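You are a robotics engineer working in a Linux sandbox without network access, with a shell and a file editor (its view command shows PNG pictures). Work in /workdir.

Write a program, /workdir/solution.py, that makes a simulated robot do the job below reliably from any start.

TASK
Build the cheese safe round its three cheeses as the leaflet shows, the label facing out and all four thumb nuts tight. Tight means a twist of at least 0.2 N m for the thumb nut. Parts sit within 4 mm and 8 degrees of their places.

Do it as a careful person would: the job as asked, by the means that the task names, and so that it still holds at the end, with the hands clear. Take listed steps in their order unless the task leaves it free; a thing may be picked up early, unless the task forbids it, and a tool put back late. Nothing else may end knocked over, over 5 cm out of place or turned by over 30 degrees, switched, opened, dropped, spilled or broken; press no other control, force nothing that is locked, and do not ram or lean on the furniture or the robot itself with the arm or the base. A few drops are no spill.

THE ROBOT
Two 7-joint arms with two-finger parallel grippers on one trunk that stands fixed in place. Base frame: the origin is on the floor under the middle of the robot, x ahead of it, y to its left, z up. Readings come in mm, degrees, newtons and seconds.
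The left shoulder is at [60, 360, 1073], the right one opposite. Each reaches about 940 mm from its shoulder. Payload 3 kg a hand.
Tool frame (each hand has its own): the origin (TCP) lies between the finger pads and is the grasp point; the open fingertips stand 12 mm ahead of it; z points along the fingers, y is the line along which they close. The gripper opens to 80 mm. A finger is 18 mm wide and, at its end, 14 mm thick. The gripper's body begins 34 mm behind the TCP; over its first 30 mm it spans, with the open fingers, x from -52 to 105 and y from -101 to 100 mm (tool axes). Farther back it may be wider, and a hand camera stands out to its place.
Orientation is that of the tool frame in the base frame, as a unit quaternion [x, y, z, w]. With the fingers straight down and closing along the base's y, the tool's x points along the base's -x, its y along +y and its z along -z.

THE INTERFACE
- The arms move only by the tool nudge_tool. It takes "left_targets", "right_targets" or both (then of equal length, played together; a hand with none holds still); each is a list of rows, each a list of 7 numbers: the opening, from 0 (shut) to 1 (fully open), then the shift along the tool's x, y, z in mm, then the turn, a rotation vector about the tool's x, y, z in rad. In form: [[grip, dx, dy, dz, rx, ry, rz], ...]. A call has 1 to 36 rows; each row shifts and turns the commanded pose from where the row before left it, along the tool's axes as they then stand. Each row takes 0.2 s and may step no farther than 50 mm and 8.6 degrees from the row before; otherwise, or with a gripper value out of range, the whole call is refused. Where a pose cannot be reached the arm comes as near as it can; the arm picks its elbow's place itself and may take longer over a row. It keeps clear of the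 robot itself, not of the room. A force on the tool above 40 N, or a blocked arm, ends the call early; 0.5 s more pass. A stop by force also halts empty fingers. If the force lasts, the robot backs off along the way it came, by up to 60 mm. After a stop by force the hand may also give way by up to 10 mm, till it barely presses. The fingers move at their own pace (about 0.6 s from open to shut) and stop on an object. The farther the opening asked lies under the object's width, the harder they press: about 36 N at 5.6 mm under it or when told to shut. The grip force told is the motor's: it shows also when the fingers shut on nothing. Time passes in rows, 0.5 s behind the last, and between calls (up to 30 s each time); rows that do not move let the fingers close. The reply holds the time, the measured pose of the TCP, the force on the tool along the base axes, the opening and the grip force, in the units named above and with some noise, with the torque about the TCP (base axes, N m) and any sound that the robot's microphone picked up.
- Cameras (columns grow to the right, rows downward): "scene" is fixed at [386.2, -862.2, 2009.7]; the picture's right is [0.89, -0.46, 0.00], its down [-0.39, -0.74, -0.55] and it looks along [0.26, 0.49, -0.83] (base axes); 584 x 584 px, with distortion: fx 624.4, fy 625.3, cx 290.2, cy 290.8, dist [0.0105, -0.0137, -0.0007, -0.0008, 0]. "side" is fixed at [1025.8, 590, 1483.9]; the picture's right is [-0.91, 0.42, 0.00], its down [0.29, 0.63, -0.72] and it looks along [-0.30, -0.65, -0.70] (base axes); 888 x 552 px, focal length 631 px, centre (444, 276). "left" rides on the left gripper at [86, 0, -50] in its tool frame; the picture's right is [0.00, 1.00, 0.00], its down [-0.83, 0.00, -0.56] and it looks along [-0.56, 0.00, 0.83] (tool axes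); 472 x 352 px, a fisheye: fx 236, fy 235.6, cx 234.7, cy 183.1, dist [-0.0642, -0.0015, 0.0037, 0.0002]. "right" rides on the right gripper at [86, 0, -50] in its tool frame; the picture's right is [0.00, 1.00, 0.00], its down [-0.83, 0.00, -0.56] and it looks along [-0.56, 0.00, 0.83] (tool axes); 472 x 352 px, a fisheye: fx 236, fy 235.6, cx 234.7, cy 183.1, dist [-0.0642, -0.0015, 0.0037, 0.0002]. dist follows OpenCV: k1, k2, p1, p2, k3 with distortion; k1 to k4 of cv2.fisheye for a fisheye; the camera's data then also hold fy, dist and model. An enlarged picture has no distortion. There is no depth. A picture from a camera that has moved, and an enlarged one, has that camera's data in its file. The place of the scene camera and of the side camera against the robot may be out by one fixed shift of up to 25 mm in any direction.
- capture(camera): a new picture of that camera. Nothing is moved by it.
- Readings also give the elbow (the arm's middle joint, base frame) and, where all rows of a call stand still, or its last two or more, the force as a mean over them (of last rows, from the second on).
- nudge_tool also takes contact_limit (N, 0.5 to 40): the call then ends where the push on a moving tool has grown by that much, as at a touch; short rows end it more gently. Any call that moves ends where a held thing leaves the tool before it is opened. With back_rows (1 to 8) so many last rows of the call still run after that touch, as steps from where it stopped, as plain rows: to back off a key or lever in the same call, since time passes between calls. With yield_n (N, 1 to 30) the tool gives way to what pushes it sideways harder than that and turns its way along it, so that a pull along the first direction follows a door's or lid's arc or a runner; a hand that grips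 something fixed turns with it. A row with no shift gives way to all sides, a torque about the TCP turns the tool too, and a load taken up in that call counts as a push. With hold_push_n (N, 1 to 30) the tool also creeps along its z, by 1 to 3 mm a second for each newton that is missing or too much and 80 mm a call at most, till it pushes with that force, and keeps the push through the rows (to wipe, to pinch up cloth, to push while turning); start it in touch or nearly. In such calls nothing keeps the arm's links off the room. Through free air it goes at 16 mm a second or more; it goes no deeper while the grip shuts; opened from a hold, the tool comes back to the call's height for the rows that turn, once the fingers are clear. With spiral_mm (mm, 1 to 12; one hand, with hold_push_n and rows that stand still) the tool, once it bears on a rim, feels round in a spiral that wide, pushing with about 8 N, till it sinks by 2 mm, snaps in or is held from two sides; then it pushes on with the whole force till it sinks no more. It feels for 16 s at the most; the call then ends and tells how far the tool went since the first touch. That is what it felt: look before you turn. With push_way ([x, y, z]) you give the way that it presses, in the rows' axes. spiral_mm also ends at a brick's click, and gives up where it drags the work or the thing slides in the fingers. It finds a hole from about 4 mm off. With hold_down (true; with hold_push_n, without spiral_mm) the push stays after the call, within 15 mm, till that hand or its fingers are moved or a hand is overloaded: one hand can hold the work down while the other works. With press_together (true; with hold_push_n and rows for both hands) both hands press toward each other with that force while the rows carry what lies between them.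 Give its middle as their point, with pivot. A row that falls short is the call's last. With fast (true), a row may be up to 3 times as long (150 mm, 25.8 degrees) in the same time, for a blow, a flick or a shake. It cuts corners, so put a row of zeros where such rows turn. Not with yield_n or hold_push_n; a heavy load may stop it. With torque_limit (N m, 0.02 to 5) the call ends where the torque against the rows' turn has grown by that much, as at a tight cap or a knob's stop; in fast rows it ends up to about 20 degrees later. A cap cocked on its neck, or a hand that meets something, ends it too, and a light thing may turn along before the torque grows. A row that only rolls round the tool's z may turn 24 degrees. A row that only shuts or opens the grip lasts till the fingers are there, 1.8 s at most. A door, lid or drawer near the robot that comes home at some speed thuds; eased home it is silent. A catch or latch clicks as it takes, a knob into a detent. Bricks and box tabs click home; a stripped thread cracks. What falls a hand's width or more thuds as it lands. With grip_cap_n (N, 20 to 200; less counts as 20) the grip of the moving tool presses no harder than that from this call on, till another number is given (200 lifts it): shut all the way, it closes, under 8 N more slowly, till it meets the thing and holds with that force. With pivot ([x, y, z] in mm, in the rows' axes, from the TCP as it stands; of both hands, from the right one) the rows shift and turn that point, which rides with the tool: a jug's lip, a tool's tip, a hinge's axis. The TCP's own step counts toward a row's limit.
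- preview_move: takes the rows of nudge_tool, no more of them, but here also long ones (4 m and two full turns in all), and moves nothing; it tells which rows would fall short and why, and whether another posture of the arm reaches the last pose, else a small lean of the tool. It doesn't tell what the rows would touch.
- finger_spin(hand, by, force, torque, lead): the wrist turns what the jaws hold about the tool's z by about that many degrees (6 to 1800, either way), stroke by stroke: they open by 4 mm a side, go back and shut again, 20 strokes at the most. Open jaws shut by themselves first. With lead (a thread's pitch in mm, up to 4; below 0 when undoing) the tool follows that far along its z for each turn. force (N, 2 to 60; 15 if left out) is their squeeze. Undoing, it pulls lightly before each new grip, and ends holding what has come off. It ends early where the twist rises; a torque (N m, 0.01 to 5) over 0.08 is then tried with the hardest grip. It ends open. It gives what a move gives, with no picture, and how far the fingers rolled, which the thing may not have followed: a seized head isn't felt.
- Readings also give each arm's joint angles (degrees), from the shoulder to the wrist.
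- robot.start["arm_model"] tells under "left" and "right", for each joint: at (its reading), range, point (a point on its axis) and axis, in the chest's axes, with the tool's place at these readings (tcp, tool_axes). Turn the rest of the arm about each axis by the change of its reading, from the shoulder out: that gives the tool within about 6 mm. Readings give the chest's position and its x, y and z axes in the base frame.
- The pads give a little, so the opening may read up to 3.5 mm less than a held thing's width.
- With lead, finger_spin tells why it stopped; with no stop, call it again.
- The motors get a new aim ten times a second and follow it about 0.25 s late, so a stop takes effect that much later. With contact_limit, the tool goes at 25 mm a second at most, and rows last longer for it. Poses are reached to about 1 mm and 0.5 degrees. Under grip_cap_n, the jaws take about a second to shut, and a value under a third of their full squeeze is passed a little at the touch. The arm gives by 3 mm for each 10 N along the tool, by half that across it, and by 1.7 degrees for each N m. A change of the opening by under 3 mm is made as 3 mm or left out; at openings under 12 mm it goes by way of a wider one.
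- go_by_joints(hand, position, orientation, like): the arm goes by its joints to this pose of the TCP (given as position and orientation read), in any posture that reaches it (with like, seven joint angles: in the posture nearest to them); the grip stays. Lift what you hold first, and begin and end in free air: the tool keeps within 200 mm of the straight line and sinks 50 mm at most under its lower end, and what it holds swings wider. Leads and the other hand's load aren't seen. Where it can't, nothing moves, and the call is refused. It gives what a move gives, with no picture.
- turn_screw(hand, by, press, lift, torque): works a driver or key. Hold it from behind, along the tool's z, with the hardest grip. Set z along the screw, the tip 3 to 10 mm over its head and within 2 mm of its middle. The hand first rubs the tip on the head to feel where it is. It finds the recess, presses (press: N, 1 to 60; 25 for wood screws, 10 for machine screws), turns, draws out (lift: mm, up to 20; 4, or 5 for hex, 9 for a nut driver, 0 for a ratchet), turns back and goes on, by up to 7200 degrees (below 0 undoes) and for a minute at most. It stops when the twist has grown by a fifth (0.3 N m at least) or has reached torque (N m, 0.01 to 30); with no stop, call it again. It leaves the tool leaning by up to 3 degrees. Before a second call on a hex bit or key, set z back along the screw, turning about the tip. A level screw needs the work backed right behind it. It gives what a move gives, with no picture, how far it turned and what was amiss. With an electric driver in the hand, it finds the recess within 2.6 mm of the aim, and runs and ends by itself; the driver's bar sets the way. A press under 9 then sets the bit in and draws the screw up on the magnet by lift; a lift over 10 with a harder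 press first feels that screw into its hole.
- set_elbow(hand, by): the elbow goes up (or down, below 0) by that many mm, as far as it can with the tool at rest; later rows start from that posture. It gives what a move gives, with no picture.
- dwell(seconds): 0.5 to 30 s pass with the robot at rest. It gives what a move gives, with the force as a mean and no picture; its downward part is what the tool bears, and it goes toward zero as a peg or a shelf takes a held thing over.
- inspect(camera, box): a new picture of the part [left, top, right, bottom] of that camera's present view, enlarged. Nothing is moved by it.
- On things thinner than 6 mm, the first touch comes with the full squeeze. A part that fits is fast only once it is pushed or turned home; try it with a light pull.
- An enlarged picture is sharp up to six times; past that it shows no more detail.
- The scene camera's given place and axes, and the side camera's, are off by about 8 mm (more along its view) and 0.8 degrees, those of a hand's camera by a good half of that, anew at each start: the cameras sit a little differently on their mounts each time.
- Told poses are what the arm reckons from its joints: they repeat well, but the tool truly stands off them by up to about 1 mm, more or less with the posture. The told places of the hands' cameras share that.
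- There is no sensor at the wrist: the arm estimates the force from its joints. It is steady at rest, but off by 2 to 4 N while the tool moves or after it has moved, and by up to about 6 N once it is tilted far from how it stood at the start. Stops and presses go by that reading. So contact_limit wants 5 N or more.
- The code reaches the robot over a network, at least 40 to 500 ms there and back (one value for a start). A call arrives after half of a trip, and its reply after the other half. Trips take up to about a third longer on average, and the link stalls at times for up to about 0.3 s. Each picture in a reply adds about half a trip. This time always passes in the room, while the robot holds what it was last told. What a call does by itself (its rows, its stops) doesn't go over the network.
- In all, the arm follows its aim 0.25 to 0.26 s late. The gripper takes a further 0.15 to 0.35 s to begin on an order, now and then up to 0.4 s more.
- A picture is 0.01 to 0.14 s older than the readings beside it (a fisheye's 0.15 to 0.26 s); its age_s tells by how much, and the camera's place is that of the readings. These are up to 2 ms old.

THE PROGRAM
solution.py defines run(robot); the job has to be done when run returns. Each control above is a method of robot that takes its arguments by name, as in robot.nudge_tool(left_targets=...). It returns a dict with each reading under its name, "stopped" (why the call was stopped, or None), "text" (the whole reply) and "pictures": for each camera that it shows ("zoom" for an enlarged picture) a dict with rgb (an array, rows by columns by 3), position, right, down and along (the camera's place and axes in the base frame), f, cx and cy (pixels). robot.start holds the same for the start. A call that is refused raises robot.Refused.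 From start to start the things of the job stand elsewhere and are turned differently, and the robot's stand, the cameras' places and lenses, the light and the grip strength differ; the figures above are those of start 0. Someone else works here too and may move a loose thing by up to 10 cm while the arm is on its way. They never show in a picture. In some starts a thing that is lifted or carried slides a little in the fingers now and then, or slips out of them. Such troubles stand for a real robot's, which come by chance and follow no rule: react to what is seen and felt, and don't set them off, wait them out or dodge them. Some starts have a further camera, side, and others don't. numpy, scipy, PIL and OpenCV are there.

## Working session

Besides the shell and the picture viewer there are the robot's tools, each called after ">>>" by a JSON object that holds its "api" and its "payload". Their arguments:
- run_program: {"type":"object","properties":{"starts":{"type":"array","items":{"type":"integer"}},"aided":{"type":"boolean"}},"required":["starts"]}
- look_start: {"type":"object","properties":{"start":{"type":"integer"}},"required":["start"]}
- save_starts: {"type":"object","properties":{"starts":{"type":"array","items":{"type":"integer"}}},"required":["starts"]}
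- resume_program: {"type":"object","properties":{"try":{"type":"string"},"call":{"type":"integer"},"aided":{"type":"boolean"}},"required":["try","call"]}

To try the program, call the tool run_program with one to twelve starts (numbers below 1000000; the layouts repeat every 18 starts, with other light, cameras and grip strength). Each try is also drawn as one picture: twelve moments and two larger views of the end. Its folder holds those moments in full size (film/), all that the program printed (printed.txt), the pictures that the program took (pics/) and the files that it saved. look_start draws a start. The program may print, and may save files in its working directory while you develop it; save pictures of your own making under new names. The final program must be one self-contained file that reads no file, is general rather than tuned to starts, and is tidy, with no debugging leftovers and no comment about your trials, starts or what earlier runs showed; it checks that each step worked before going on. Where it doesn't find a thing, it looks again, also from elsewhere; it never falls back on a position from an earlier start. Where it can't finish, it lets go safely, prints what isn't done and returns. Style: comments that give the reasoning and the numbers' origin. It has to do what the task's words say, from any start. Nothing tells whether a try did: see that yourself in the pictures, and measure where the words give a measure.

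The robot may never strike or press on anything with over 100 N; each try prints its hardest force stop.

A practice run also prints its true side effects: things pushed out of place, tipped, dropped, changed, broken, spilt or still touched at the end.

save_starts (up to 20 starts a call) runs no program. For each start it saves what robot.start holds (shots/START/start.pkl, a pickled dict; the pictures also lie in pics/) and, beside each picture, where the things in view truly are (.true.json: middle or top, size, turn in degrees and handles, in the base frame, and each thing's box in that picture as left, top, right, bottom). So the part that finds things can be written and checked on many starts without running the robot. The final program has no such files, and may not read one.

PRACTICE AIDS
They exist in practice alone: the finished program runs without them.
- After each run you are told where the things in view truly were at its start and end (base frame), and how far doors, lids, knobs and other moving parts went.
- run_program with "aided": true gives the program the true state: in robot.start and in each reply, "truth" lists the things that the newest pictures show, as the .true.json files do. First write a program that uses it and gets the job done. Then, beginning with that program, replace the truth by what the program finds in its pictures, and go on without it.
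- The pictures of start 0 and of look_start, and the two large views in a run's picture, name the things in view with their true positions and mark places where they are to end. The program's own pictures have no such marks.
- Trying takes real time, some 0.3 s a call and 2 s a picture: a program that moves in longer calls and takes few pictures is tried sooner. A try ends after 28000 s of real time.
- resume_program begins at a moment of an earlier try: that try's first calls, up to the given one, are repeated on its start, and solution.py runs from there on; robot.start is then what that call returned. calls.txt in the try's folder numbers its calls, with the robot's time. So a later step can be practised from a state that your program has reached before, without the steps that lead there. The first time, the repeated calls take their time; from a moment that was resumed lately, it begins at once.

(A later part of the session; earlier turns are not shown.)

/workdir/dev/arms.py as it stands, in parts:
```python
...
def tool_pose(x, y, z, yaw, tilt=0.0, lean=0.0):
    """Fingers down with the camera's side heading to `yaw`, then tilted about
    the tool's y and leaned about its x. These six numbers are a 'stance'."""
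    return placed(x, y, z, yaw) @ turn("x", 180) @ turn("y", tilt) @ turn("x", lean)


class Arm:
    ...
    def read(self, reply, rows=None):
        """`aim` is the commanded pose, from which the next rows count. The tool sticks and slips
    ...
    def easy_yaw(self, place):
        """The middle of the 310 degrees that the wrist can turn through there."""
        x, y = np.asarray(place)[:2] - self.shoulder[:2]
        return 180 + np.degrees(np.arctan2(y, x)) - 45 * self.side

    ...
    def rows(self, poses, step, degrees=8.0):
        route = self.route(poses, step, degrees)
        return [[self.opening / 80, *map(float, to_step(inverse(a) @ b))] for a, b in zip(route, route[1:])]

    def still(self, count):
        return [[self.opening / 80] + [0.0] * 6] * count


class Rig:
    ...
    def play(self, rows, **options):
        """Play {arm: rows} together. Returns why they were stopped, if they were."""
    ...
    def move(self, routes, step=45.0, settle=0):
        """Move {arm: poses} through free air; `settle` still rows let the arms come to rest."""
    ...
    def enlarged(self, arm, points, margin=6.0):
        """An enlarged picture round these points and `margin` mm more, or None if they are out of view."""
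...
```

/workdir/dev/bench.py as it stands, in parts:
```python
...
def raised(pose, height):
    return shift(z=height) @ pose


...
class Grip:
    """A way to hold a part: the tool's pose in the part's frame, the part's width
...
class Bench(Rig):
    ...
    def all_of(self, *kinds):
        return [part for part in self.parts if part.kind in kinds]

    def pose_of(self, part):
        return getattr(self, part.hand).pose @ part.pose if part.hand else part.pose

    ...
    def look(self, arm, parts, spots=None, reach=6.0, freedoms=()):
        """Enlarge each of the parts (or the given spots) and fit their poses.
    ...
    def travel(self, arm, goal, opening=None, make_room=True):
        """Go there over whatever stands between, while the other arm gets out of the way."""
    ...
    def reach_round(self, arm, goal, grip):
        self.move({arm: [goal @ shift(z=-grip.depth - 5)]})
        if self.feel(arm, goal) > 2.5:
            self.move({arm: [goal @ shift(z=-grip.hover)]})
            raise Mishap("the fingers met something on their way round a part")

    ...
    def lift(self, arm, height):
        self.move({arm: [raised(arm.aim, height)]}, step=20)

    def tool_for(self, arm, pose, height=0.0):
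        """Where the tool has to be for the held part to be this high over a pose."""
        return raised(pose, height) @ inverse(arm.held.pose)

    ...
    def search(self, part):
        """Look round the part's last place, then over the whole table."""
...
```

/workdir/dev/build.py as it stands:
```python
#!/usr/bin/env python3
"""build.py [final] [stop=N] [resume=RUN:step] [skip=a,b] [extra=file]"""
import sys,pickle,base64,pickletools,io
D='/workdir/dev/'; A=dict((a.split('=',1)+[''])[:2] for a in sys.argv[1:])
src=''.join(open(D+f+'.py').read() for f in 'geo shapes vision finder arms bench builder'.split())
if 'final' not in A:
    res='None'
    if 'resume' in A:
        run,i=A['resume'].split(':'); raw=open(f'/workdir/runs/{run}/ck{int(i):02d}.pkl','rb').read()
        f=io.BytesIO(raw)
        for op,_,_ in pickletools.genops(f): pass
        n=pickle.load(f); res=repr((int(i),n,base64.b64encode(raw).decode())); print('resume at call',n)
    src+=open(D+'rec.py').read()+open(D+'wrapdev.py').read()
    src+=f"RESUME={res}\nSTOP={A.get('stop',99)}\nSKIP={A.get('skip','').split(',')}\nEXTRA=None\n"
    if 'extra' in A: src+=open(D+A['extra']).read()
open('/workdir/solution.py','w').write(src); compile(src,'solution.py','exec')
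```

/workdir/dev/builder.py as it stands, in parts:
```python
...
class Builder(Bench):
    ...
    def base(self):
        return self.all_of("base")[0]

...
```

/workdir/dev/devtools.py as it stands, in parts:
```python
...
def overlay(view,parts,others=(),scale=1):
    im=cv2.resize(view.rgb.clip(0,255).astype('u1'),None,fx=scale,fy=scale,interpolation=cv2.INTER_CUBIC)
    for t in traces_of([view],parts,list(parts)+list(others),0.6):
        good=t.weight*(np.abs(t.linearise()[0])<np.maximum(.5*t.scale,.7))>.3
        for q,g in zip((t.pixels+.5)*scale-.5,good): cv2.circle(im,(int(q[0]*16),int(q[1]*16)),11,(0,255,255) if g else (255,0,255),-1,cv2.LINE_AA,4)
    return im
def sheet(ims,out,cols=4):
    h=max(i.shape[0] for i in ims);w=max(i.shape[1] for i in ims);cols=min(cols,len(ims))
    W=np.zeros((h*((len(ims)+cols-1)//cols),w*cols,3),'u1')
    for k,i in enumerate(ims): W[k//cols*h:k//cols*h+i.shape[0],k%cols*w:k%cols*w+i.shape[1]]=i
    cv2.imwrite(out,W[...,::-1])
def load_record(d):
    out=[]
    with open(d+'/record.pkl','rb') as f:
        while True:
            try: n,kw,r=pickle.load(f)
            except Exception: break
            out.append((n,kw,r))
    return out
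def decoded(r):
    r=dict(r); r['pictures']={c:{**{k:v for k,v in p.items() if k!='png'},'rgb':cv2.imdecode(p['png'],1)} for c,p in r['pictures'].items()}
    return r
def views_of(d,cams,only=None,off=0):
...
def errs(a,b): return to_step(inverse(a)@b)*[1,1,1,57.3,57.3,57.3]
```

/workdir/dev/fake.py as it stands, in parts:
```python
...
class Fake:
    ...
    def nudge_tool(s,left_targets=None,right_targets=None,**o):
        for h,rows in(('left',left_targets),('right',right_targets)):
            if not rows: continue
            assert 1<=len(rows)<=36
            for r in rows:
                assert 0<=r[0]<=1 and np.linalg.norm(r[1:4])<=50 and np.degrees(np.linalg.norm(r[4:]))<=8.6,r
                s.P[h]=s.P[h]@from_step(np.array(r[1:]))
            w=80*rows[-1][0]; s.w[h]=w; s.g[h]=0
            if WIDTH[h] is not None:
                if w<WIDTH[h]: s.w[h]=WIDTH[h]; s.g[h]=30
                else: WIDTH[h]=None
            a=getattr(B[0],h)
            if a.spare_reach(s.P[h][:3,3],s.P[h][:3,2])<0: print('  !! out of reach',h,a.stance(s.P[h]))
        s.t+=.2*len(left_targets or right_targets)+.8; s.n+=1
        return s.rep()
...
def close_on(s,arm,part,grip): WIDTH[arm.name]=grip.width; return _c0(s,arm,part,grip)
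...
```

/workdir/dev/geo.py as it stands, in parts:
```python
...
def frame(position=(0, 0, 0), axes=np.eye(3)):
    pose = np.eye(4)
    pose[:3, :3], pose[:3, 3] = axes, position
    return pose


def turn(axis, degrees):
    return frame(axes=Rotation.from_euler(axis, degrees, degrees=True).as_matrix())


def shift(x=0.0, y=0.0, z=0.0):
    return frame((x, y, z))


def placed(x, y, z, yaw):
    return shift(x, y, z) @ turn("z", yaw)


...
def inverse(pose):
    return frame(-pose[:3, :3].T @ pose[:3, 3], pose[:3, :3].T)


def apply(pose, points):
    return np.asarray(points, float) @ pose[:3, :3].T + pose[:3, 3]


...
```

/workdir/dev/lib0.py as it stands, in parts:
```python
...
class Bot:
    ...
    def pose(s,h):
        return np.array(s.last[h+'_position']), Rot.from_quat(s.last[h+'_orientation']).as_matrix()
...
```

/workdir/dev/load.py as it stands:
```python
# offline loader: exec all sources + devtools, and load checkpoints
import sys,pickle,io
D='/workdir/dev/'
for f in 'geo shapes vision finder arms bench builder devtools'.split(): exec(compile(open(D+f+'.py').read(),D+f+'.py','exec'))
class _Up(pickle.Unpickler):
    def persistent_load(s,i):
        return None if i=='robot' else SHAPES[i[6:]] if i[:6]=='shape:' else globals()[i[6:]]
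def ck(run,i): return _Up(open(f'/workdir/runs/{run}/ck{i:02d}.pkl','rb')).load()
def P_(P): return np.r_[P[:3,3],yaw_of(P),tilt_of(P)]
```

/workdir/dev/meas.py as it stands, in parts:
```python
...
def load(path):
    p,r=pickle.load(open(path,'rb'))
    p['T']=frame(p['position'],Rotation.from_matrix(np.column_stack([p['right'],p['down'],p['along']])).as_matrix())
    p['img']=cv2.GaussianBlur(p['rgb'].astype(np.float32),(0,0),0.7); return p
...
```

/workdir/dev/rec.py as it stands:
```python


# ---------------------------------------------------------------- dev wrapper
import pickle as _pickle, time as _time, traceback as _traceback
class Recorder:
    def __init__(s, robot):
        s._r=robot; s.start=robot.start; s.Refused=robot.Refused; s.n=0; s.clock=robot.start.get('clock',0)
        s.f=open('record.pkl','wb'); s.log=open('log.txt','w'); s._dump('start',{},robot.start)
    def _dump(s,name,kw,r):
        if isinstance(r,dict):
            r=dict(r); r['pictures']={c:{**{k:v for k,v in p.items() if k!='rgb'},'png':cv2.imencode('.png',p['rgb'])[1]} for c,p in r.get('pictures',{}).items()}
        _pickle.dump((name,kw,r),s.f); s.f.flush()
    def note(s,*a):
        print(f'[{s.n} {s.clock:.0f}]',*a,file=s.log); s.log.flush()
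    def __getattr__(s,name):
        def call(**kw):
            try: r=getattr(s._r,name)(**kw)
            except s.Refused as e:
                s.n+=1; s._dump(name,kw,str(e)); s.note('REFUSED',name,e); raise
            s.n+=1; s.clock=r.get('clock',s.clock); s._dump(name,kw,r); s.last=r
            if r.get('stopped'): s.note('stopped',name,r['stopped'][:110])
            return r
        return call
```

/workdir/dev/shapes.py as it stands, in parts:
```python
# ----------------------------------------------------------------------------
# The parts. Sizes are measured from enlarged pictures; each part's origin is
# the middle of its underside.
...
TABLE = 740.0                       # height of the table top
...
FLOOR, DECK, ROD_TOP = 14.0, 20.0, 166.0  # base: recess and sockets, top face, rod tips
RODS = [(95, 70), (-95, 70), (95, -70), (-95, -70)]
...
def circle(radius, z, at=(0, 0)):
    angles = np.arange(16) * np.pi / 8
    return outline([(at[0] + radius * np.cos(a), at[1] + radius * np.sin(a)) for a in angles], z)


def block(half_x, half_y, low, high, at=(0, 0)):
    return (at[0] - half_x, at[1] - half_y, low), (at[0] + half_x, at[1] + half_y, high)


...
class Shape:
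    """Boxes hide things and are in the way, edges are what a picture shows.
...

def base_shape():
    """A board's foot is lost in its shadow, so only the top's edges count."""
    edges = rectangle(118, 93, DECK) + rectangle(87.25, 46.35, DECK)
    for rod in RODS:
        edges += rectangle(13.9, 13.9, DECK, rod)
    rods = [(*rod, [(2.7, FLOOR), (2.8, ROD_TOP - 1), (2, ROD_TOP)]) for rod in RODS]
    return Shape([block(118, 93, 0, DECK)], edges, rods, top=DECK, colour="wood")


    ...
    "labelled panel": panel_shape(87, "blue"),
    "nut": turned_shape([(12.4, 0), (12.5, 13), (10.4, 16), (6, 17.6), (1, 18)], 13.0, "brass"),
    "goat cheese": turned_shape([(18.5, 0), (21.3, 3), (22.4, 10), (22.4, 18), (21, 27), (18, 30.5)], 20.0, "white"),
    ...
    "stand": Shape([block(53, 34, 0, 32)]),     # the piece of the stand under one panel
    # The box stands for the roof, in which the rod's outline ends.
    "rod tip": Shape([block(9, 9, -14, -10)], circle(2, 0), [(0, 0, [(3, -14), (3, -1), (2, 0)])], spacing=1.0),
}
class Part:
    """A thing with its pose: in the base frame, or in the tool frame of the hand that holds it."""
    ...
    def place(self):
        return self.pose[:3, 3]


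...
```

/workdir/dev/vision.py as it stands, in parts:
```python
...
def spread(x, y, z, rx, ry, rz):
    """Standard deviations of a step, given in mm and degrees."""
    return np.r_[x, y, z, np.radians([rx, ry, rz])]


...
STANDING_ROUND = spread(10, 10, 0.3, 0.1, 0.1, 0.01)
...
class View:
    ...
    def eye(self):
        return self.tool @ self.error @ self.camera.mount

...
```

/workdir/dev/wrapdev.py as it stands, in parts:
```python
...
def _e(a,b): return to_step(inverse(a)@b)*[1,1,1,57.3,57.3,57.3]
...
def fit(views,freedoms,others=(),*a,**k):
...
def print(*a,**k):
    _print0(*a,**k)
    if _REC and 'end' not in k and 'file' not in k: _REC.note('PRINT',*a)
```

```bash
cd /workdir/dev && python3 - <<'EOF'
s=open('shapes.py').read()
s=s.replace('''    # The box stands for the roof, in which the rod's outline ends.
    "rod tip": Shape([block(9, 9, -14, -10)], circle(2, 0), [(0, 0, [(3, -14), (3, -1), (2, 0)])], spacing=1.0),''','''    "rod end": RodEnd(rounds=[(0, 0, [(2.95, -9), (2.95, -2)])], spacing=0.5),''')
s=s.replace('''def base_shape():''','''class RodEnd(Shape):
    """Only the two flanks count: the rings of a rod's tip and of its hole are too easily mixed up."""

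    def seen_from(self, eye):
        points, directions = super().seen_from(eye)
        flanks = np.abs(directions[:, 2]) > 0.9
        return points[flanks], directions[flanks]


def base_shape():''')
s=s.replace('[(12.4, 0), (12.5, 13), (10.4, 16), (6, 17.6), (1, 18)]','[(11.7, 0), (12.3, 0.6), (12.3, 12.8), (10.4, 15.2), (6, 17.3), (1, 18)]')
open('shapes.py','w').write(s)
EOF
cat > /tmp/rt.py <<'EOF'
exec(open('/workdir/dev/load.py').read())
run='012_start11'; b=ck(run,17); cams={'right':b.right.camera}
V=views_of('/workdir/runs/'+run,cams,only={397,441,407,451,412,409,453,394,388,432,438})
ims=[]
for idx in ([397],[412,407],[397,409],[397,412,407,409],[441,451],[441,453]):
  for dx,dy in ((0,0),(2,-2),(-2,2)):
    tip=Part('rod end',shift(dx,dy)@b.base.pose@shift(95,70,166))
    s=fit([V[i] for i in idx],{tip:STANDING_ROUND},[],6)[tip]
    print(idx,'%.2f'%s,tip.place,end=' | ')
  print()
R=load_record('/workdir/runs/'+run)
def tool(i): r=R[i][2]; return frame(r['right_position'],Rotation.from_quat(r['right_orientation']).as_matrix())
for st,hd,cl,xy in((388,394,391,(687.66,-17.02)),(432,438,435,(666.18,54.59))):
  for sg in (STANDING_ROUND,spread(10,10,2,.1,.1,.01)):
    n=Part('nut',placed(*xy,740,0)); print(fit([V[st]],{n:sg},[],3)[n],n.place,end=' ')
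    h=Part('nut',inverse(tool(cl))@n.pose,'right'); p0=h.pose
    print(fit([V[hd]],{h:spread(.4,.7,3,.5,3,.01)},[],0,(2.5,1.2,.6))[h],errs(np.eye(4),h.pose@inverse(p0)))
  ims+=[overlay(V[st],[n]),overlay(V[hd],[h])]
sheet(ims,'/tmp/a.png',4)
EOF
python3 /tmp/rt.py
```

```text
[397] 1.00 [ 738.91 -545.47  906.03] | [397] 1.00 [ 738.9  -545.7   906.03] | [397] 1.00 [ 738.92 -545.39  906.04] | 
[412, 407] 1.00 [ 735.24 -546.91  906.03] | [412, 407] 1.00 [ 735.26 -546.9   906.02] | [412, 407] 1.00 [ 735.22 -546.92  906.04] | 
[397, 409] 1.00 [ 738.83 -546.34  906.03] | [397, 409] 1.00 [ 738.83 -546.33  906.03] | [397, 409] 1.00 [ 738.83 -546.27  906.04] | 
[397, 412, 407, 409] 1.00 [ 738.52 -545.55  906.03] | [397, 412, 407, 409] 1.00 [ 738.5  -545.55  906.03] | [397, 412, 407, 409] 1.00 [ 738.5  -545.55  906.04] | 
[441, 451] 1.00 [ 737.49 -545.65  906.03] | [441, 451] 1.00 [ 737.49 -545.65  906.03] | [441, 451] 1.00 [ 737.49 -545.65  906.04] | 
[441, 453] 1.00 [ 737.52 -545.74  906.03] | [441, 453] 1.00 [ 737.52 -545.75  906.03] | [441, 453] 1.00 [ 737.52 -545.72  906.04] | 
0.9098485708236694 [687.56 -17.26 740.14] 0.7008384466171265 [ 0.15 -0.22 -0.67  0.01 -0.94  0.  ]
0.9985939860343933 [687.26 -18.27 741.73] 0.9521113634109497 [ 0.14 -0.31 -0.1   0.03 -2.41  0.  ]
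0.8455670475959778 [665.86  54.57 740.1 ] 0.9660687446594238 [ 0.21  0.13 -0.35 -0.01 -2.75  0.  ]
0.9959113001823425 [664.1   54.23 742.83] 0.9032257795333862 [ 0.18  0.04  0.71  0.01 -2.69 -0.  ]
```

```bash
cd /workdir/dev && cat > x2.py <<'EOF'
def EXTRA(b):
    arm=b.right; R=b.robot; base=b.base; N=R.note
    key=int(round(R.start['left_position'][0]*10)); 
    off={5571:0.0}.get(key,None)
    import os,re
    S=int(re.search(r'start(\d+)',os.getcwd()).group(1)) if 'start' in os.getcwd() else key
    off=[0,0.8,1.5,2.2,0,1.0][S%6]; N('S',S,os.getcwd(),'off',off)
    def roll(deg,dz=0): 
        n=int(np.ceil(abs(deg)/23.9)); return [[arm.opening/80,0,0,dz/n,0,0,float(np.radians(deg/n))]]*n
    nut=min(b.all_of('nut'),key=lambda p:np.linalg.norm(p.place-arm.shoulder))
    y0=arm.easy_yaw(nut.place)
    side=Part('nut',nut.pose,shape=RodEnd(rounds=[(0,0,[(12.3,1),(12.3,12)])],spacing=.7))
    views=[]
    for yaw in (y0-90,y0,y0+90):
        b.travel(arm,tool_pose(*nut.place[:2],TABLE+59,yaw),38); views.append(b.enlarged(arm,apply(nut.pose,nut.shape.skin),8))
        if len(views)==1: b.look(arm,[nut]); side.pose=nut.pose
    for vs in (views[:2],views[1:],views): fit(vs,{side:STANDING_ROUND},[],3)
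    fit(views,{nut:spread(10,10,3,.1,.1,.01)},[],3)
    nut.pose=placed(*side.place[:2],TABLE,y0+90); g=Grip(tool_pose(0,0,15,0),25,16)
    b.reach_round(arm,nut.pose@g.pose,g); b.close_on(arm,nut,g); N('held',_e(np.eye(4),nut.pose@turn('x',180)))
    b.enlarged(arm,apply(b.pose_of(nut),nut.shape.skin),6)
    b.lift(arm,15)
    rod=min(RODS,key=lambda r:np.linalg.norm(apply(base.pose,(*r,0))-arm.shoulder))
    tip=Part('rod end',base.pose@shift(*rod,ROD_TOP)); y0=arm.easy_yaw(tip.place)
    for it in range(2):
        views=[]
        for yaw in (y0+45,y0+135):
            b.travel(arm,b.tool_for(arm,placed(*tip.place,yaw),22)); views.append(b.enlarged(arm,apply(tip.pose,tip.shape.skin),10))
        fit(views,{tip:STANDING_ROUND},[],6)
    b.enlarged(arm,apply(b.pose_of(nut),nut.shape.skin),6)
    def rel(): return np.r_[b.pose_of(nut)[:3,3]-tip.place,arm.force]
    def probe(dx):
        T=placed(*tip.place,y0+135)@shift(0,dx)
        b.move({arm:[b.tool_for(arm,T,3)]},settle=1); f0=arm.force
        b.play({arm:arm.rows([b.tool_for(arm,T,-3)],1.0)+arm.still(3)}); N('PROBE',dx,rel(),arm.force-f0)
    if S%6>=4:
        for dx in (3,2.2,1.5,.8,0,-1.5,-2.2): probe(dx)
    probe(off)
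    b.enlarged(arm,apply(b.pose_of(nut),nut.shape.skin),10)
    b.play({arm:roll(270)+arm.still(2)}); N('TURNED',rel())
    b.enlarged(arm,apply(b.pose_of(nut),nut.shape.skin),10)
    b.play({arm:arm.rows([raised(arm.aim,5)],1.0)+arm.still(3)}); N('PULLED',rel())
    b.play({arm:arm.rows([raised(arm.aim,-2.5)],1.0)+arm.still(3)}); N('BACK',rel())
    for k in range(5):
        arm.opening=33; rows=arm.still(1)+roll(-270); arm.opening=0; rows+=arm.still(1)
        b.play({arm:rows}); N('REGRIP',rel(),arm.width)
        if arm.width<20: break
        b.enlarged(arm,apply(b.pose_of(nut),nut.shape.skin),10)
        b.play({arm:roll(270)+arm.still(2)},torque_limit=0.3); N('TURNED',rel(),R.last.get('heard'))
        b.enlarged(arm,apply(b.pose_of(nut),nut.shape.skin),10)
        b.play({arm:arm.rows([raised(arm.aim,-.75)],1.0)})
    arm.opening=38; b.play({arm:arm.still(1)}); b.lift(arm,25); b.enlarged(arm,apply(tip.pose,nut.shape.skin),14)
EOF
./build.py stop=1 extra=x2.py && ./fake.py 0 | tail -5; grep -c . /tmp/fake0/log.txt
```

```text
AssertionError: [0.0, 0, 0, 0.0, 0, 0, 0.39269908169872414]

[24 38] PRINT 
FAILED clear the roof out of the way AssertionError([0.0, 0, 0, 0.0, 0, 0, 0.39269908169872414])

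37
```

```bash
cd /workdir/dev && sed -i 's/np.degrees(np.linalg.norm(r\[4:\]))<=8.6,r/np.degrees(np.linalg.norm(r[4:]))<=(24 if not any(r[1:6]) else 8.6),r/' fake.py && ./fake.py 4 | tail -5; tail -3 /tmp/fake4/log.txt | cut -c1-200
```

```text
0 look round 0; 
sim 122.29999999999997 moves 47 pics 23 cpu 0.3757474422454834

[67 120] play r1 [ 757.55 -206.74  916.75  102.39   -0.      0.  ] w25 g30 F[0 0 0] M[0 0 0] 
[68 121] play r1 [ 757.55 -206.74  916.75  102.39   -0.      0.  ] w38.0 g0 F[0 0 0] M[0 0 0] 
[69 122] play r2 [ 757.55 -206.74  941.75  102.39   -0.      0.  ] w38.0 g0 F[0 0 0] M[0 0 0] 
```

>>> {"api": "run_program", "payload": {"starts": [0,1,2,3,4,5]}}

```text
start 0: the program ran to its end; ended at 78 s after 51 calls; force stops 0; side effects: none; picture: runs/013_start0/film.png
truly, at the start (base frame, mm): cheese safe base middle [801.0, -130.0, 823.0], turned -88.0 degrees; grooved post middle [770.0, 196.0, 805.0], turned -58.0 degrees; grooved post middle [627.0, 131.0, 805.0], turned 57.0 degrees; grooved post middle [747.0, 125.0, 805.0], turned -6.0 degrees; grooved post middle [639.0, 236.0, 805.0], turned -154.0 degrees; slatted rack middle [616.0, -448.0, 754.0], turned -92.0 degrees; goat cheese middle [641.0, -193.0, 763.0], turned -89.0 degrees; ashed cheese middle [642.0, -268.0, 772.0], turned -89.0 degrees; washed cheese middle [639.0, -118.0, 766.0], turned -89.0 degrees; long gauze panel middle [864.0, 286.0, 810.0], turned 9.0 degrees; short gauze panel middle [872.0, 235.0, 810.0], turned 9.0 degrees; short gauze panel middle [880.0, 184.0, 810.0], turned 9.0 degrees; labelled gauze panel middle [888.0, 127.0, 810.0], turned 9.0 degrees; cheese safe roof middle [832.0, -442.0, 757.0], turned -101.0 degrees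; thumb nut middle [620.0, -21.0, 749.0], turned -112.0 degrees; thumb nut middle [599.0, 32.0, 749.0], turned -76.0 degrees
truly, at the end (base frame, mm): cheese safe base middle [800.0, -128.0, 823.0], turned -90.0 degrees; grooved post middle [770.0, 196.0, 805.0], turned -58.0 degrees; grooved post middle [627.0, 131.0, 805.0], turned 57.0 degrees; grooved post middle [747.0, 125.0, 805.0], turned -6.0 degrees; grooved post middle [639.0, 236.0, 805.0], turned -154.0 degrees; slatted rack middle [616.0, -448.0, 754.0], turned -92.0 degrees; goat cheese middle [641.0, -193.0, 763.0], turned -89.0 degrees; ashed cheese middle [642.0, -269.0, 772.0], turned -88.0 degrees; washed cheese middle [639.0, -118.0, 766.0], turned -89.0 degrees; long gauze panel middle [864.0, 286.0, 810.0], turned 9.0 degrees; short gauze panel middle [872.0, 235.0, 810.0], turned 9.0 degrees; short gauze panel middle [880.0, 184.0, 810.0], turned 9.0 degrees; labelled gauze panel middle [888.0, 127.0, 810.0], turned 9.0 degrees; cheese safe roof middle [832.0, -442.0, 757.0], turned -101.0 degrees; thumb nut middle [556.0, -261.0, 749.0], turned -156.0 degrees; thumb nut middle [599.0, 32.0, 749.0], turned -76.0 degrees
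0 look round 16;

start 1: the program ran to its end; ended at 47 s after 29 calls; force stops 0; side effects: none; picture: runs/013_start1/film.png
truly, at the start (base frame, mm): cheese safe base middle [798.0, -55.0, 823.0], turned -90.0 degrees; grooved post middle [616.0, 107.0, 805.0], turned -80.0 degrees; grooved post middle [681.0, 173.0, 805.0], turned 122.0 degrees; grooved post middle [631.0, 244.0, 805.0], turned -39.0 degrees; grooved post middle [694.0, 360.0, 805.0], turned 169.0 degrees; slatted rack middle [645.0, -477.0, 754.0], turned -111.0 degrees; goat cheese middle [621.0, -172.0, 763.0], turned -88.0 degrees; ashed cheese middle [624.0, -247.0, 772.0], turned -88.0 degrees; washed cheese middle [618.0, -97.0, 766.0], turned -88.0 degrees; long gauze panel middle [863.0, 317.0, 810.0], turned -20.0 degrees; short gauze panel middle [845.0, 268.0, 810.0], turned -20.0 degrees; short gauze panel middle [828.0, 219.0, 810.0], turned -20.0 degrees; labelled gauze panel middle [808.0, 164.0, 810.0], turned -20.0 degrees; cheese safe roof middle [851.0, -362.0, 757.0], turned -77.0 degrees; thumb nut middle [596.0, -27.0, 749.0], turned -92.0 degrees; thumb nut middle [590.0, 47.0, 749.0], turned -59.0 degrees
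truly, at the end (base frame, mm): cheese safe base middle [798.0, -55.0, 823.0], turned -90.0 degrees; grooved post middle [616.0, 107.0, 805.0], turned -80.0 degrees; grooved post middle [681.0, 173.0, 805.0], turned 122.0 degrees; grooved post middle [631.0, 244.0, 805.0], turned -39.0 degrees; grooved post middle [694.0, 360.0, 805.0], turned 169.0 degrees; slatted rack middle [645.0, -477.0, 754.0], turned -111.0 degrees; goat cheese middle [621.0, -172.0, 763.0], turned -88.0 degrees; ashed cheese middle [624.0, -247.0, 772.0], turned -88.0 degrees; washed cheese middle [618.0, -97.0, 766.0], turned -88.0 degrees; long gauze panel middle [863.0, 317.0, 810.0], turned -20.0 degrees; short gauze panel middle [845.0, 268.0, 810.0], turned -20.0 degrees; short gauze panel middle [828.0, 219.0, 810.0], turned -20.0 degrees; labelled gauze panel middle [808.0, 164.0, 810.0], turned -20.0 degrees; cheese safe roof middle [851.0, -362.0, 757.0], turned -77.0 degrees; thumb nut middle [596.0, -27.0, 749.0], turned -92.0 degrees; thumb nut middle [590.0, 47.0, 749.0], turned -59.0 degrees
0 look round 17; 
FAILED clear the roof out of the way Mishap('the fingers met something on their way round a part')

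start 2: the program ran to its end; ended at 130 s after 76 calls; force stops 0; side effects: none; picture: runs/013_start2/film.png
truly, at the start (base frame, mm): cheese safe base middle [817.0, -90.0, 823.0], turned -93.0 degrees; grooved post middle [682.0, 125.0, 805.0], turned -95.0 degrees; grooved post middle [719.0, 208.0, 805.0], turned 103.0 degrees; grooved post middle [605.0, 259.0, 805.0], turned 19.0 degrees; grooved post middle [773.0, 374.0, 805.0], turned 141.0 degrees; slatted rack middle [644.0, -400.0, 754.0], turned -90.0 degrees; goat cheese middle [621.0, -164.0, 763.0], turned -96.0 degrees; ashed cheese middle [613.0, -239.0, 772.0], turned -96.0 degrees; washed cheese middle [629.0, -90.0, 766.0], turned -96.0 degrees; long gauze panel middle [881.0, 273.0, 810.0], turned -25.0 degrees; short gauze panel middle [859.0, 226.0, 810.0], turned -25.0 degrees; short gauze panel middle [838.0, 178.0, 810.0], turned -25.0 degrees; labelled gauze panel middle [814.0, 126.0, 810.0], turned -25.0 degrees; cheese safe roof middle [839.0, -368.0, 757.0], turned -74.0 degrees; thumb nut middle [612.0, -1.0, 749.0], turned -82.0 degrees; thumb nut middle [594.0, 101.0, 749.0], turned -92.0 degrees
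truly, at the end (base frame, mm): cheese safe base middle [817.0, -89.0, 823.0], turned -93.0 degrees; grooved post middle [682.0, 125.0, 805.0], turned -95.0 degrees; grooved post middle [719.0, 208.0, 805.0], turned 103.0 degrees; grooved post middle [605.0, 259.0, 805.0], turned 19.0 degrees; grooved post middle [773.0, 374.0, 805.0], turned 141.0 degrees; slatted rack middle [644.0, -400.0, 754.0], turned -90.0 degrees; goat cheese middle [621.0, -164.0, 763.0], turned -96.0 degrees; ashed cheese middle [613.0, -239.0, 772.0], turned -96.0 degrees; washed cheese middle [629.0, -90.0, 766.0], turned -96.0 degrees; long gauze panel middle [881.0, 273.0, 810.0], turned -25.0 degrees; short gauze panel middle [859.0, 226.0, 810.0], turned -25.0 degrees; short gauze panel middle [838.0, 178.0, 810.0], turned -25.0 degrees; labelled gauze panel middle [814.0, 126.0, 810.0], turned -25.0 degrees; cheese safe roof middle [839.0, -368.0, 757.0], turned -74.0 degrees; thumb nut middle [741.0, -180.0, 905.0], turned 121.0 degrees; thumb nut middle [594.0, 101.0, 749.0], turned -92.0 degrees
0 look round 21;

start 3: the program ran to its end; ended at 136 s after 73 calls; force stops 0; side effects: none; picture: runs/013_start3/film.png
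truly, at the start (base frame, mm): cheese safe base middle [839.0, -75.0, 823.0], turned -70.0 degrees; grooved post middle [593.0, 106.0, 805.0], turned -66.0 degrees; grooved post middle [704.0, 159.0, 805.0], turned 63.0 degrees; grooved post middle [590.0, 171.0, 805.0], turned -11.0 degrees; grooved post middle [675.0, 240.0, 805.0], turned 156.0 degrees; slatted rack middle [659.0, -440.0, 754.0], turned -94.0 degrees; goat cheese middle [619.0, -204.0, 763.0], turned -96.0 degrees; ashed cheese middle [611.0, -279.0, 772.0], turned -96.0 degrees; washed cheese middle [626.0, -130.0, 766.0], turned -96.0 degrees; long gauze panel middle [833.0, 321.0, 810.0], turned 4.0 degrees; short gauze panel middle [837.0, 269.0, 810.0], turned 4.0 degrees; short gauze panel middle [841.0, 217.0, 810.0], turned 4.0 degrees; labelled gauze panel middle [845.0, 160.0, 810.0], turned 4.0 degrees; cheese safe roof middle [851.0, -442.0, 757.0], turned -104.0 degrees; thumb nut middle [604.0, 0.0, 749.0], turned -58.0 degrees; thumb nut middle [593.0, -51.0, 749.0], turned -67.0 degrees
truly, at the end (base frame, mm): cheese safe base middle [839.0, -74.0, 823.0], turned -70.0 degrees; grooved post middle [593.0, 106.0, 805.0], turned -66.0 degrees; grooved post middle [704.0, 159.0, 805.0], turned 63.0 degrees; grooved post middle [590.0, 171.0, 805.0], turned -11.0 degrees; grooved post middle [675.0, 240.0, 805.0], turned 156.0 degrees; slatted rack middle [659.0, -440.0, 754.0], turned -94.0 degrees; goat cheese middle [619.0, -204.0, 763.0], turned -96.0 degrees; ashed cheese middle [611.0, -279.0, 772.0], turned -96.0 degrees; washed cheese middle [626.0, -130.0, 766.0], turned -96.0 degrees; long gauze panel middle [833.0, 321.0, 810.0], turned 4.0 degrees; short gauze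 panel middle [837.0, 269.0, 810.0], turned 4.0 degrees; short gauze panel middle [841.0, 217.0, 810.0], turned 4.0 degrees; labelled gauze panel middle [845.0, 160.0, 810.0], turned 4.0 degrees; cheese safe roof middle [851.0, -442.0, 757.0], turned -104.0 degrees; thumb nut middle [604.0, 0.0, 749.0], turned -58.0 degrees; thumb nut middle [805.0, -187.0, 905.0], turned 147.0 degrees
0 look round 18;

start 4: the program ran to its end; ended at 37 s after 19 calls; force stops 1, the hardest at 40 N; side effects: safe post is still touched; picture: runs/013_start4/film.png
truly, at the start (base frame, mm): cheese safe base middle [819.0, -106.0, 823.0], turned -85.0 degrees; grooved post middle [667.0, 81.0, 805.0], turned -71.0 degrees; grooved post middle [643.0, 143.0, 805.0], turned 111.0 degrees; grooved post middle [595.0, 253.0, 805.0], turned -18.0 degrees; grooved post middle [603.0, 200.0, 805.0], turned 175.0 degrees; slatted rack middle [632.0, -469.0, 754.0], turned -81.0 degrees; goat cheese middle [655.0, -180.0, 763.0], turned -93.0 degrees; ashed cheese middle [651.0, -255.0, 772.0], turned -93.0 degrees; washed cheese middle [660.0, -105.0, 766.0], turned -93.0 degrees; long gauze panel middle [799.0, 309.0, 810.0], turned 32.0 degrees; short gauze panel middle [827.0, 265.0, 810.0], turned 32.0 degrees; short gauze panel middle [855.0, 221.0, 810.0], turned 32.0 degrees; labelled gauze panel middle [885.0, 172.0, 810.0], turned 32.0 degrees; cheese safe roof middle [845.0, -432.0, 757.0], turned -73.0 degrees; thumb nut middle [624.0, -1.0, 749.0], turned -89.0 degrees; thumb nut middle [589.0, 94.0, 749.0], turned -68.0 degrees
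truly, at the end (base frame, mm): cheese safe base middle [819.0, -106.0, 823.0], turned -85.0 degrees; grooved post middle [667.0, 81.0, 805.0], turned -71.0 degrees; grooved post middle [643.0, 143.0, 805.0], turned 111.0 degrees; grooved post middle [595.0, 253.0, 805.0], turned -18.0 degrees; grooved post middle [603.0, 200.0, 805.0], turned 175.0 degrees; slatted rack middle [632.0, -469.0, 754.0], turned -81.0 degrees; goat cheese middle [655.0, -180.0, 763.0], turned -93.0 degrees; ashed cheese middle [651.0, -255.0, 772.0], turned -93.0 degrees; washed cheese middle [660.0, -105.0, 766.0], turned -93.0 degrees; long gauze panel middle [799.0, 309.0, 810.0], turned 32.0 degrees; short gauze panel middle [827.0, 265.0, 810.0], turned 32.0 degrees; short gauze panel middle [855.0, 221.0, 810.0], turned 32.0 degrees; labelled gauze panel middle [885.0, 172.0, 810.0], turned 32.0 degrees; cheese safe roof middle [845.0, -432.0, 757.0], turned -73.0 degrees; thumb nut middle [624.0, -1.0, 749.0], turned -89.0 degrees; thumb nut middle [589.0, 94.0, 749.0], turned -68.0 degrees
0 look round 20; 
FAILED clear the roof out of the way Mishap('stopped in row 20 (right hand): the force on the tool passed its limit at 40 N (the readings are from after the stop); the commanded pose is now the measured one')

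start 5: the program ran to its end; ended at 157 s after 90 calls; force stops 0; side effects: none; picture: runs/013_start5/film.png
truly, at the start (base frame, mm): cheese safe base middle [812.0, -137.0, 823.0], turned -98.0 degrees; grooved post middle [653.0, 123.0, 805.0], turned -115.0 degrees; grooved post middle [687.0, 187.0, 805.0], turned 81.0 degrees; grooved post middle [738.0, 275.0, 805.0], turned 11.0 degrees; grooved post middle [741.0, 352.0, 805.0], turned -152.0 degrees; slatted rack middle [648.0, -477.0, 754.0], turned -103.0 degrees; goat cheese middle [631.0, -170.0, 763.0], turned -95.0 degrees; ashed cheese middle [624.0, -245.0, 772.0], turned -95.0 degrees; washed cheese middle [638.0, -95.0, 766.0], turned -95.0 degrees; long gauze panel middle [850.0, 229.0, 810.0], turned 25.0 degrees; short gauze panel middle [872.0, 182.0, 810.0], turned 25.0 degrees; short gauze panel middle [894.0, 135.0, 810.0], turned 25.0 degrees; labelled gauze panel middle [918.0, 82.0, 810.0], turned 25.0 degrees; cheese safe roof middle [845.0, -411.0, 757.0], turned -85.0 degrees; thumb nut middle [622.0, -15.0, 749.0], turned -64.0 degrees; thumb nut middle [735.0, 132.0, 749.0], turned -107.0 degrees
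truly, at the end (base frame, mm): cheese safe base middle [810.0, -137.0, 823.0], turned -98.0 degrees; grooved post middle [653.0, 123.0, 805.0], turned -115.0 degrees; grooved post middle [687.0, 187.0, 805.0], turned 81.0 degrees; grooved post middle [738.0, 275.0, 805.0], turned 11.0 degrees; grooved post middle [741.0, 352.0, 805.0], turned -152.0 degrees; slatted rack middle [648.0, -477.0, 754.0], turned -103.0 degrees; goat cheese middle [631.0, -170.0, 763.0], turned -95.0 degrees; ashed cheese middle [624.0, -245.0, 772.0], turned -95.0 degrees; washed cheese middle [638.0, -95.0, 766.0], turned -95.0 degrees; long gauze panel middle [850.0, 229.0, 810.0], turned 25.0 degrees; short gauze panel middle [872.0, 182.0, 810.0], turned 25.0 degrees; short gauze panel middle [894.0, 135.0, 810.0], turned 25.0 degrees; labelled gauze panel middle [918.0, 82.0, 810.0], turned 25.0 degrees; cheese safe roof middle [845.0, -411.0, 757.0], turned -85.0 degrees; thumb nut middle [727.0, -220.0, 905.0], turned 147.0 degrees; thumb nut middle [735.0, 132.0, 749.0], turned -107.0 degrees
0 look round 17;
```

```bash
cd /workdir; for s in 0 2 3 5; do echo "-- $s"; grep -E " S | held |PROBE|TURNED|PULLED|BACK|REGRIP|stopped|fit rod" runs/013_start$s/log.txt | sed 's/  */ /g' | cut -c1-150; done; grep "fit nut" runs/013_start2/log.txt | tail -5
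```

```text
-- 0
[19 16] S 0 /workdir/runs/013_start0 off 0
[29 45] held [-0.25 -0. 15.1 0. -0.34 -0. ]
[35 53] fit rod end sup 0.69 d [-2.93 -2.11 0. 0. 0. -0. ] at [ 732.02 -223.14 905.9 -88.62 0.09]
[39 60] fit rod end sup 0.79 d [ 0.7 -5.84 0. 0. 0. 0. ] at [ 726.2 -223.97 905.89 -88.62 0.09]
[42 64] PROBE 0 [-0.29 -0.07 0.31 -2.1 -1.7 5.5 ] [-1.8 -0.6 6.4]
[44 67] TURNED [ 0.99 0.86 -0.19 3.3 1.3 3.8 ]
[46 70] PULLED [ 0.61 -0.49 1.61 0.6 -0.5 -1.1 ]
[47 72] BACK [ 0.63 -0.46 0.51 0.7 -0.3 2.3 ]
[48 76] REGRIP [-0.06 0.2 -0.39 -0.6 -0.3 0.7 ] 0.0
-- 2
[20 21] S 2 /workdir/runs/013_start2 off 1.5
[30 50] held [ 0.33 -0. 14.8 -0. -0.11 -0. ]
[36 58] fit rod end sup 0.93 d [ 0.5 0.08 -0. -0. -0. 0. ] at [ 741.89 -182.16 906.05 -93.39 0.09]
[40 65] fit rod end sup 0.90 d [ 0.01 -0.19 -0. -0. -0. 0. ] at [ 741.7 -182.17 906.05 -93.39 0.09]
[43 70] PROBE 1.5 [ 0.36 1.2 -0.95 -1.2 -1. 5.8 ] [-1.5 -1.3 4.8]
[45 73] TURNED [-0.49 2.03 -2.75 -2.4 -0.6 1.4 ]
[47 76] PULLED [-0.57 2.75 1.85 -0.3 0.3 -0.2 ]
[48 78] BACK [-0.27 2.25 -0.15 -0.6 0.1 0.4 ]
[49 82] REGRIP [ 0.16 2.03 -0.55 -0.2 2.4 0.3 ] 23.6
[51 87] TURNED [-0.26 2.61 -0.55 0.5 1.4 1.9 ] None
[54 94] REGRIP [ 0.03 1.92 0.05 -0.1 0.9 3.7 ] 23.6
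[56 98] TURNED [-0.37 1.95 -0.95 0.4 0.4 3.2 ] None
[59 104] REGRIP [ 0.65 1.58 -1.95 0.1 -0.2 1.2 ] 23.6
[61 107] TURNED [ 0.24 1.51 -2.35 -1.1 -1. 2.3 ] None
[64 113] REGRIP [-0.15 1.75 -2.25 -0.9 -0.6 3.4 ] 23.6
[66 117] TURNED [-0.34 1.69 -2.65 -0.8 0. 3.1 ] None
[69 123] REGRIP [-0.05 0.85 -3.55 -0.7 -0.9 1.9 ] 23.6
[71 127] TURNED [-0.07 1.25 -3.45 -1.6 -1.8 1.5 ] None
-- 3
[17 18] S 3 /workdir/runs/013_start3 off 2.2
[27 49] held [-0.08 -0. 14.8 -0. -0.01 -0. ]
[33 58] fit rod end sup 0.93 d [-0.13 -0.58 -0. -0. 0. 0. ] at [ 804.14 -188.68 906.14 -70.48 0.08]
[37 66] fit rod end sup 0.97 d [-0.33 0.03 -0. 0. -0. -0. ] at [ 804.05 -188.36 906.14 -70.48 0.08]
[40 70] PROBE 2.2 [ 0.2 1.05 -1.64 -1.4 0. 3. ] [-2.3 -0.6 3.7]
[42 74] TURNED [-0.02 0.54 -2.74 -0.7 -1.1 -1.2 ]
[44 77] PULLED [ 0.01 1.59 1.46 -0.4 1.6 -1.2 ]
[45 79] BACK [ 0.11 1.89 -0.64 -0.1 1.6 -0.6 ]
[46 84] REGRIP [-0. 1.15 -0.84 -1. 1.6 -0.3 ] 23.5
[48 88] TURNED [ 0.35 1.1 -1.44 -0.3 -1.5 0.8 ] None
[51 94] REGRIP [-0.29 1.17 -2.04 -2.2 0.3 0.5 ] 23.5
[53 98] TURNED [ 0.27 0.94 -2.44 -0.7 0.3 0.4 ] None
[56 104] REGRIP [-0.07 1.32 -1.74 -1.6 -0.1 -0.5 ] 23.2
[58 108] TURNED [-0.05 1.36 -2.74 0. 3. -0.4 ] None
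[61 115] REGRIP [-0.03 1.14 -2.24 -0.2 -0.3 0. ] 23.2
[63 119] TURNED [ 0.28 0.2 -3.24 -1.4 0. 0. ] None
[66 126] REGRIP [-0.33 1.41 -3.84 -1.3 -0.4 0. ] 23.2
[68 130] TURNED [ 0.15 1.56 -4.24 -1.3 0.9 -1.4 ] None
-- 5
[20 17] S 5 /workdir/runs/013_start5 off 1.0
[30 48] held [ 0.46 -0. 15.6 -0. 0.01 0. ]
[36 56] fit rod end sup 0.85 d [ 0.03 0.03 -0. 0. -0. 0. ] at [ 729.28 -221.67 905.84 -98.01 0.04]
[40 63] fit rod end sup 0.90 d [ 0.35 -1.26 -0. -0. 0. 0. ] at [ 727.98 -221.85 905.84 -98.01 0.04]
[43 67] PROBE 3 [-0.9 3.11 0.16 -1.6 -0.9 5.7 ] [-1.7 -0.9 7.2]
[45 70] PROBE 2.2 [ 0.3 1.38 -0.84 0.8 -1.8 3.4 ] [ 0.2 -2.3 5.4]
[47 74] PROBE 1.5 [ 0.2 1.18 -1.04 0.4 -2.5 3.5 ] [-0.3 -3.1 5.6]
[49 77] PROBE 0.8 [-0.1 0.81 -1.44 0.6 -1.3 2.5 ] [ 0.2 -1.2 3.8]
[51 81] PROBE 0 [ 0.16 0.54 -3.44 0.2 0.6 -0.4 ] [0.5 0.1 1.6]
[53 84] PROBE -1.5 [ 0.09 -0.46 -3.44 1.8 1.6 0.2 ] [1.5 0.4 1.9]
[55 88] PROBE -2.2 [ 0.09 -1.66 -3.44 1. 2.9 -0.1 ] [2. 1.9 2.3]
[57 91] PROBE 1.0 [ 0.6 -0.02 -1.34 0.4 -3.3 4.8 ] [ 0.2 -2. 6.3]
[59 95] TURNED [-1.12 0.99 -3.64 -2.2 -3. -1.3 ]
[61 97] PULLED [-1.3 1.47 1.65 -0.4 -0.1 -3. ]
[62 99] BACK [-1.3 1.37 -1.15 -0.3 -0.3 -0.9 ]
[63 104] REGRIP [-0.63 1.13 -0.95 0.7 -0.2 -1. ] 23.6
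[65 109] TURNED [-0.95 1.05 -1.64 0.6 0.5 0.5 ] None
[68 115] REGRIP [-0.4 0.53 -1.15 -1.7 -0.4 -0.3 ] 23.6
[70 122] TURNED [-1.08 0.94 -1.84 -0.8 0.4 -0.1 ] None
[73 128] REGRIP [-0.43 0.56 -1.55 -2.3 -3.9 2.9 ] 23.6
[75 132] TURNED [-1.05 1.11 -2.34 -0.1 -2. -1.3 ] None
[78 138] REGRIP [-0.4 0.93 -2.85 -0.4 -0.4 1.1 ] 23.6
[80 142] TURNED [-0.4 1.61 -3.74 0.3 0.1 -0.4 ] None
[83 148] REGRIP [-0.4 0.63 -2.95 0.2 -2.8 1.2 ] 23.6
[85 153] TURNED [-1.02 0.73 -3.84 -3. -2.1 1.6 ] None
[23 38]   fit nut  sup 0.85 d [ 1.55  0.45  0.1   0.    0.   -0.  ] at [612.93  -1.79 739.99  -0.     0.  ]
[27 45]   fit nut  sup 0.97 d [-0.75  0.03 -0.    0.   -0.   -0.  ] at [612.18  -1.76 739.99  -0.     0.  ]
[27 45]   fit nut  sup 0.99 d [ 0.04 -0.05 -0.    0.   -0.   -0.  ] at [612.23  -1.81 739.99  -0.     0.  ]
[27 45]   fit nut  sup 0.98 d [ 0.01  0.04 -0.    0.   -0.   -0.  ] at [612.24  -1.77 739.99  -0.     0.01]
[27 45]   fit nut  sup 0.97 d [-0.43 -0.05  1.01  0.   -0.   -0.  ] at [612.5   -1.84 740.99  -0.     0.01]
```

```bash
cd /workdir && python3 - <<'EOF'
exec(open('/workdir/dev/load.py').read())
R=load_record('/workdir/runs/013_start2'); ims=[]
for i,(n,k,r) in enumerate(R):
    if n=='inspect' and i>40:
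        p=decoded(r)['pictures']['zoom']; im=cv2.resize(p['rgb'],(300,300),interpolation=cv2.INTER_AREA)
        cv2.putText(im,f'{i}',(2,14),0,.5,(255,255,0),1); ims.append(im)
sheet(ims,'/tmp/a.png',5)
EOF
```

```text
(no output)
```

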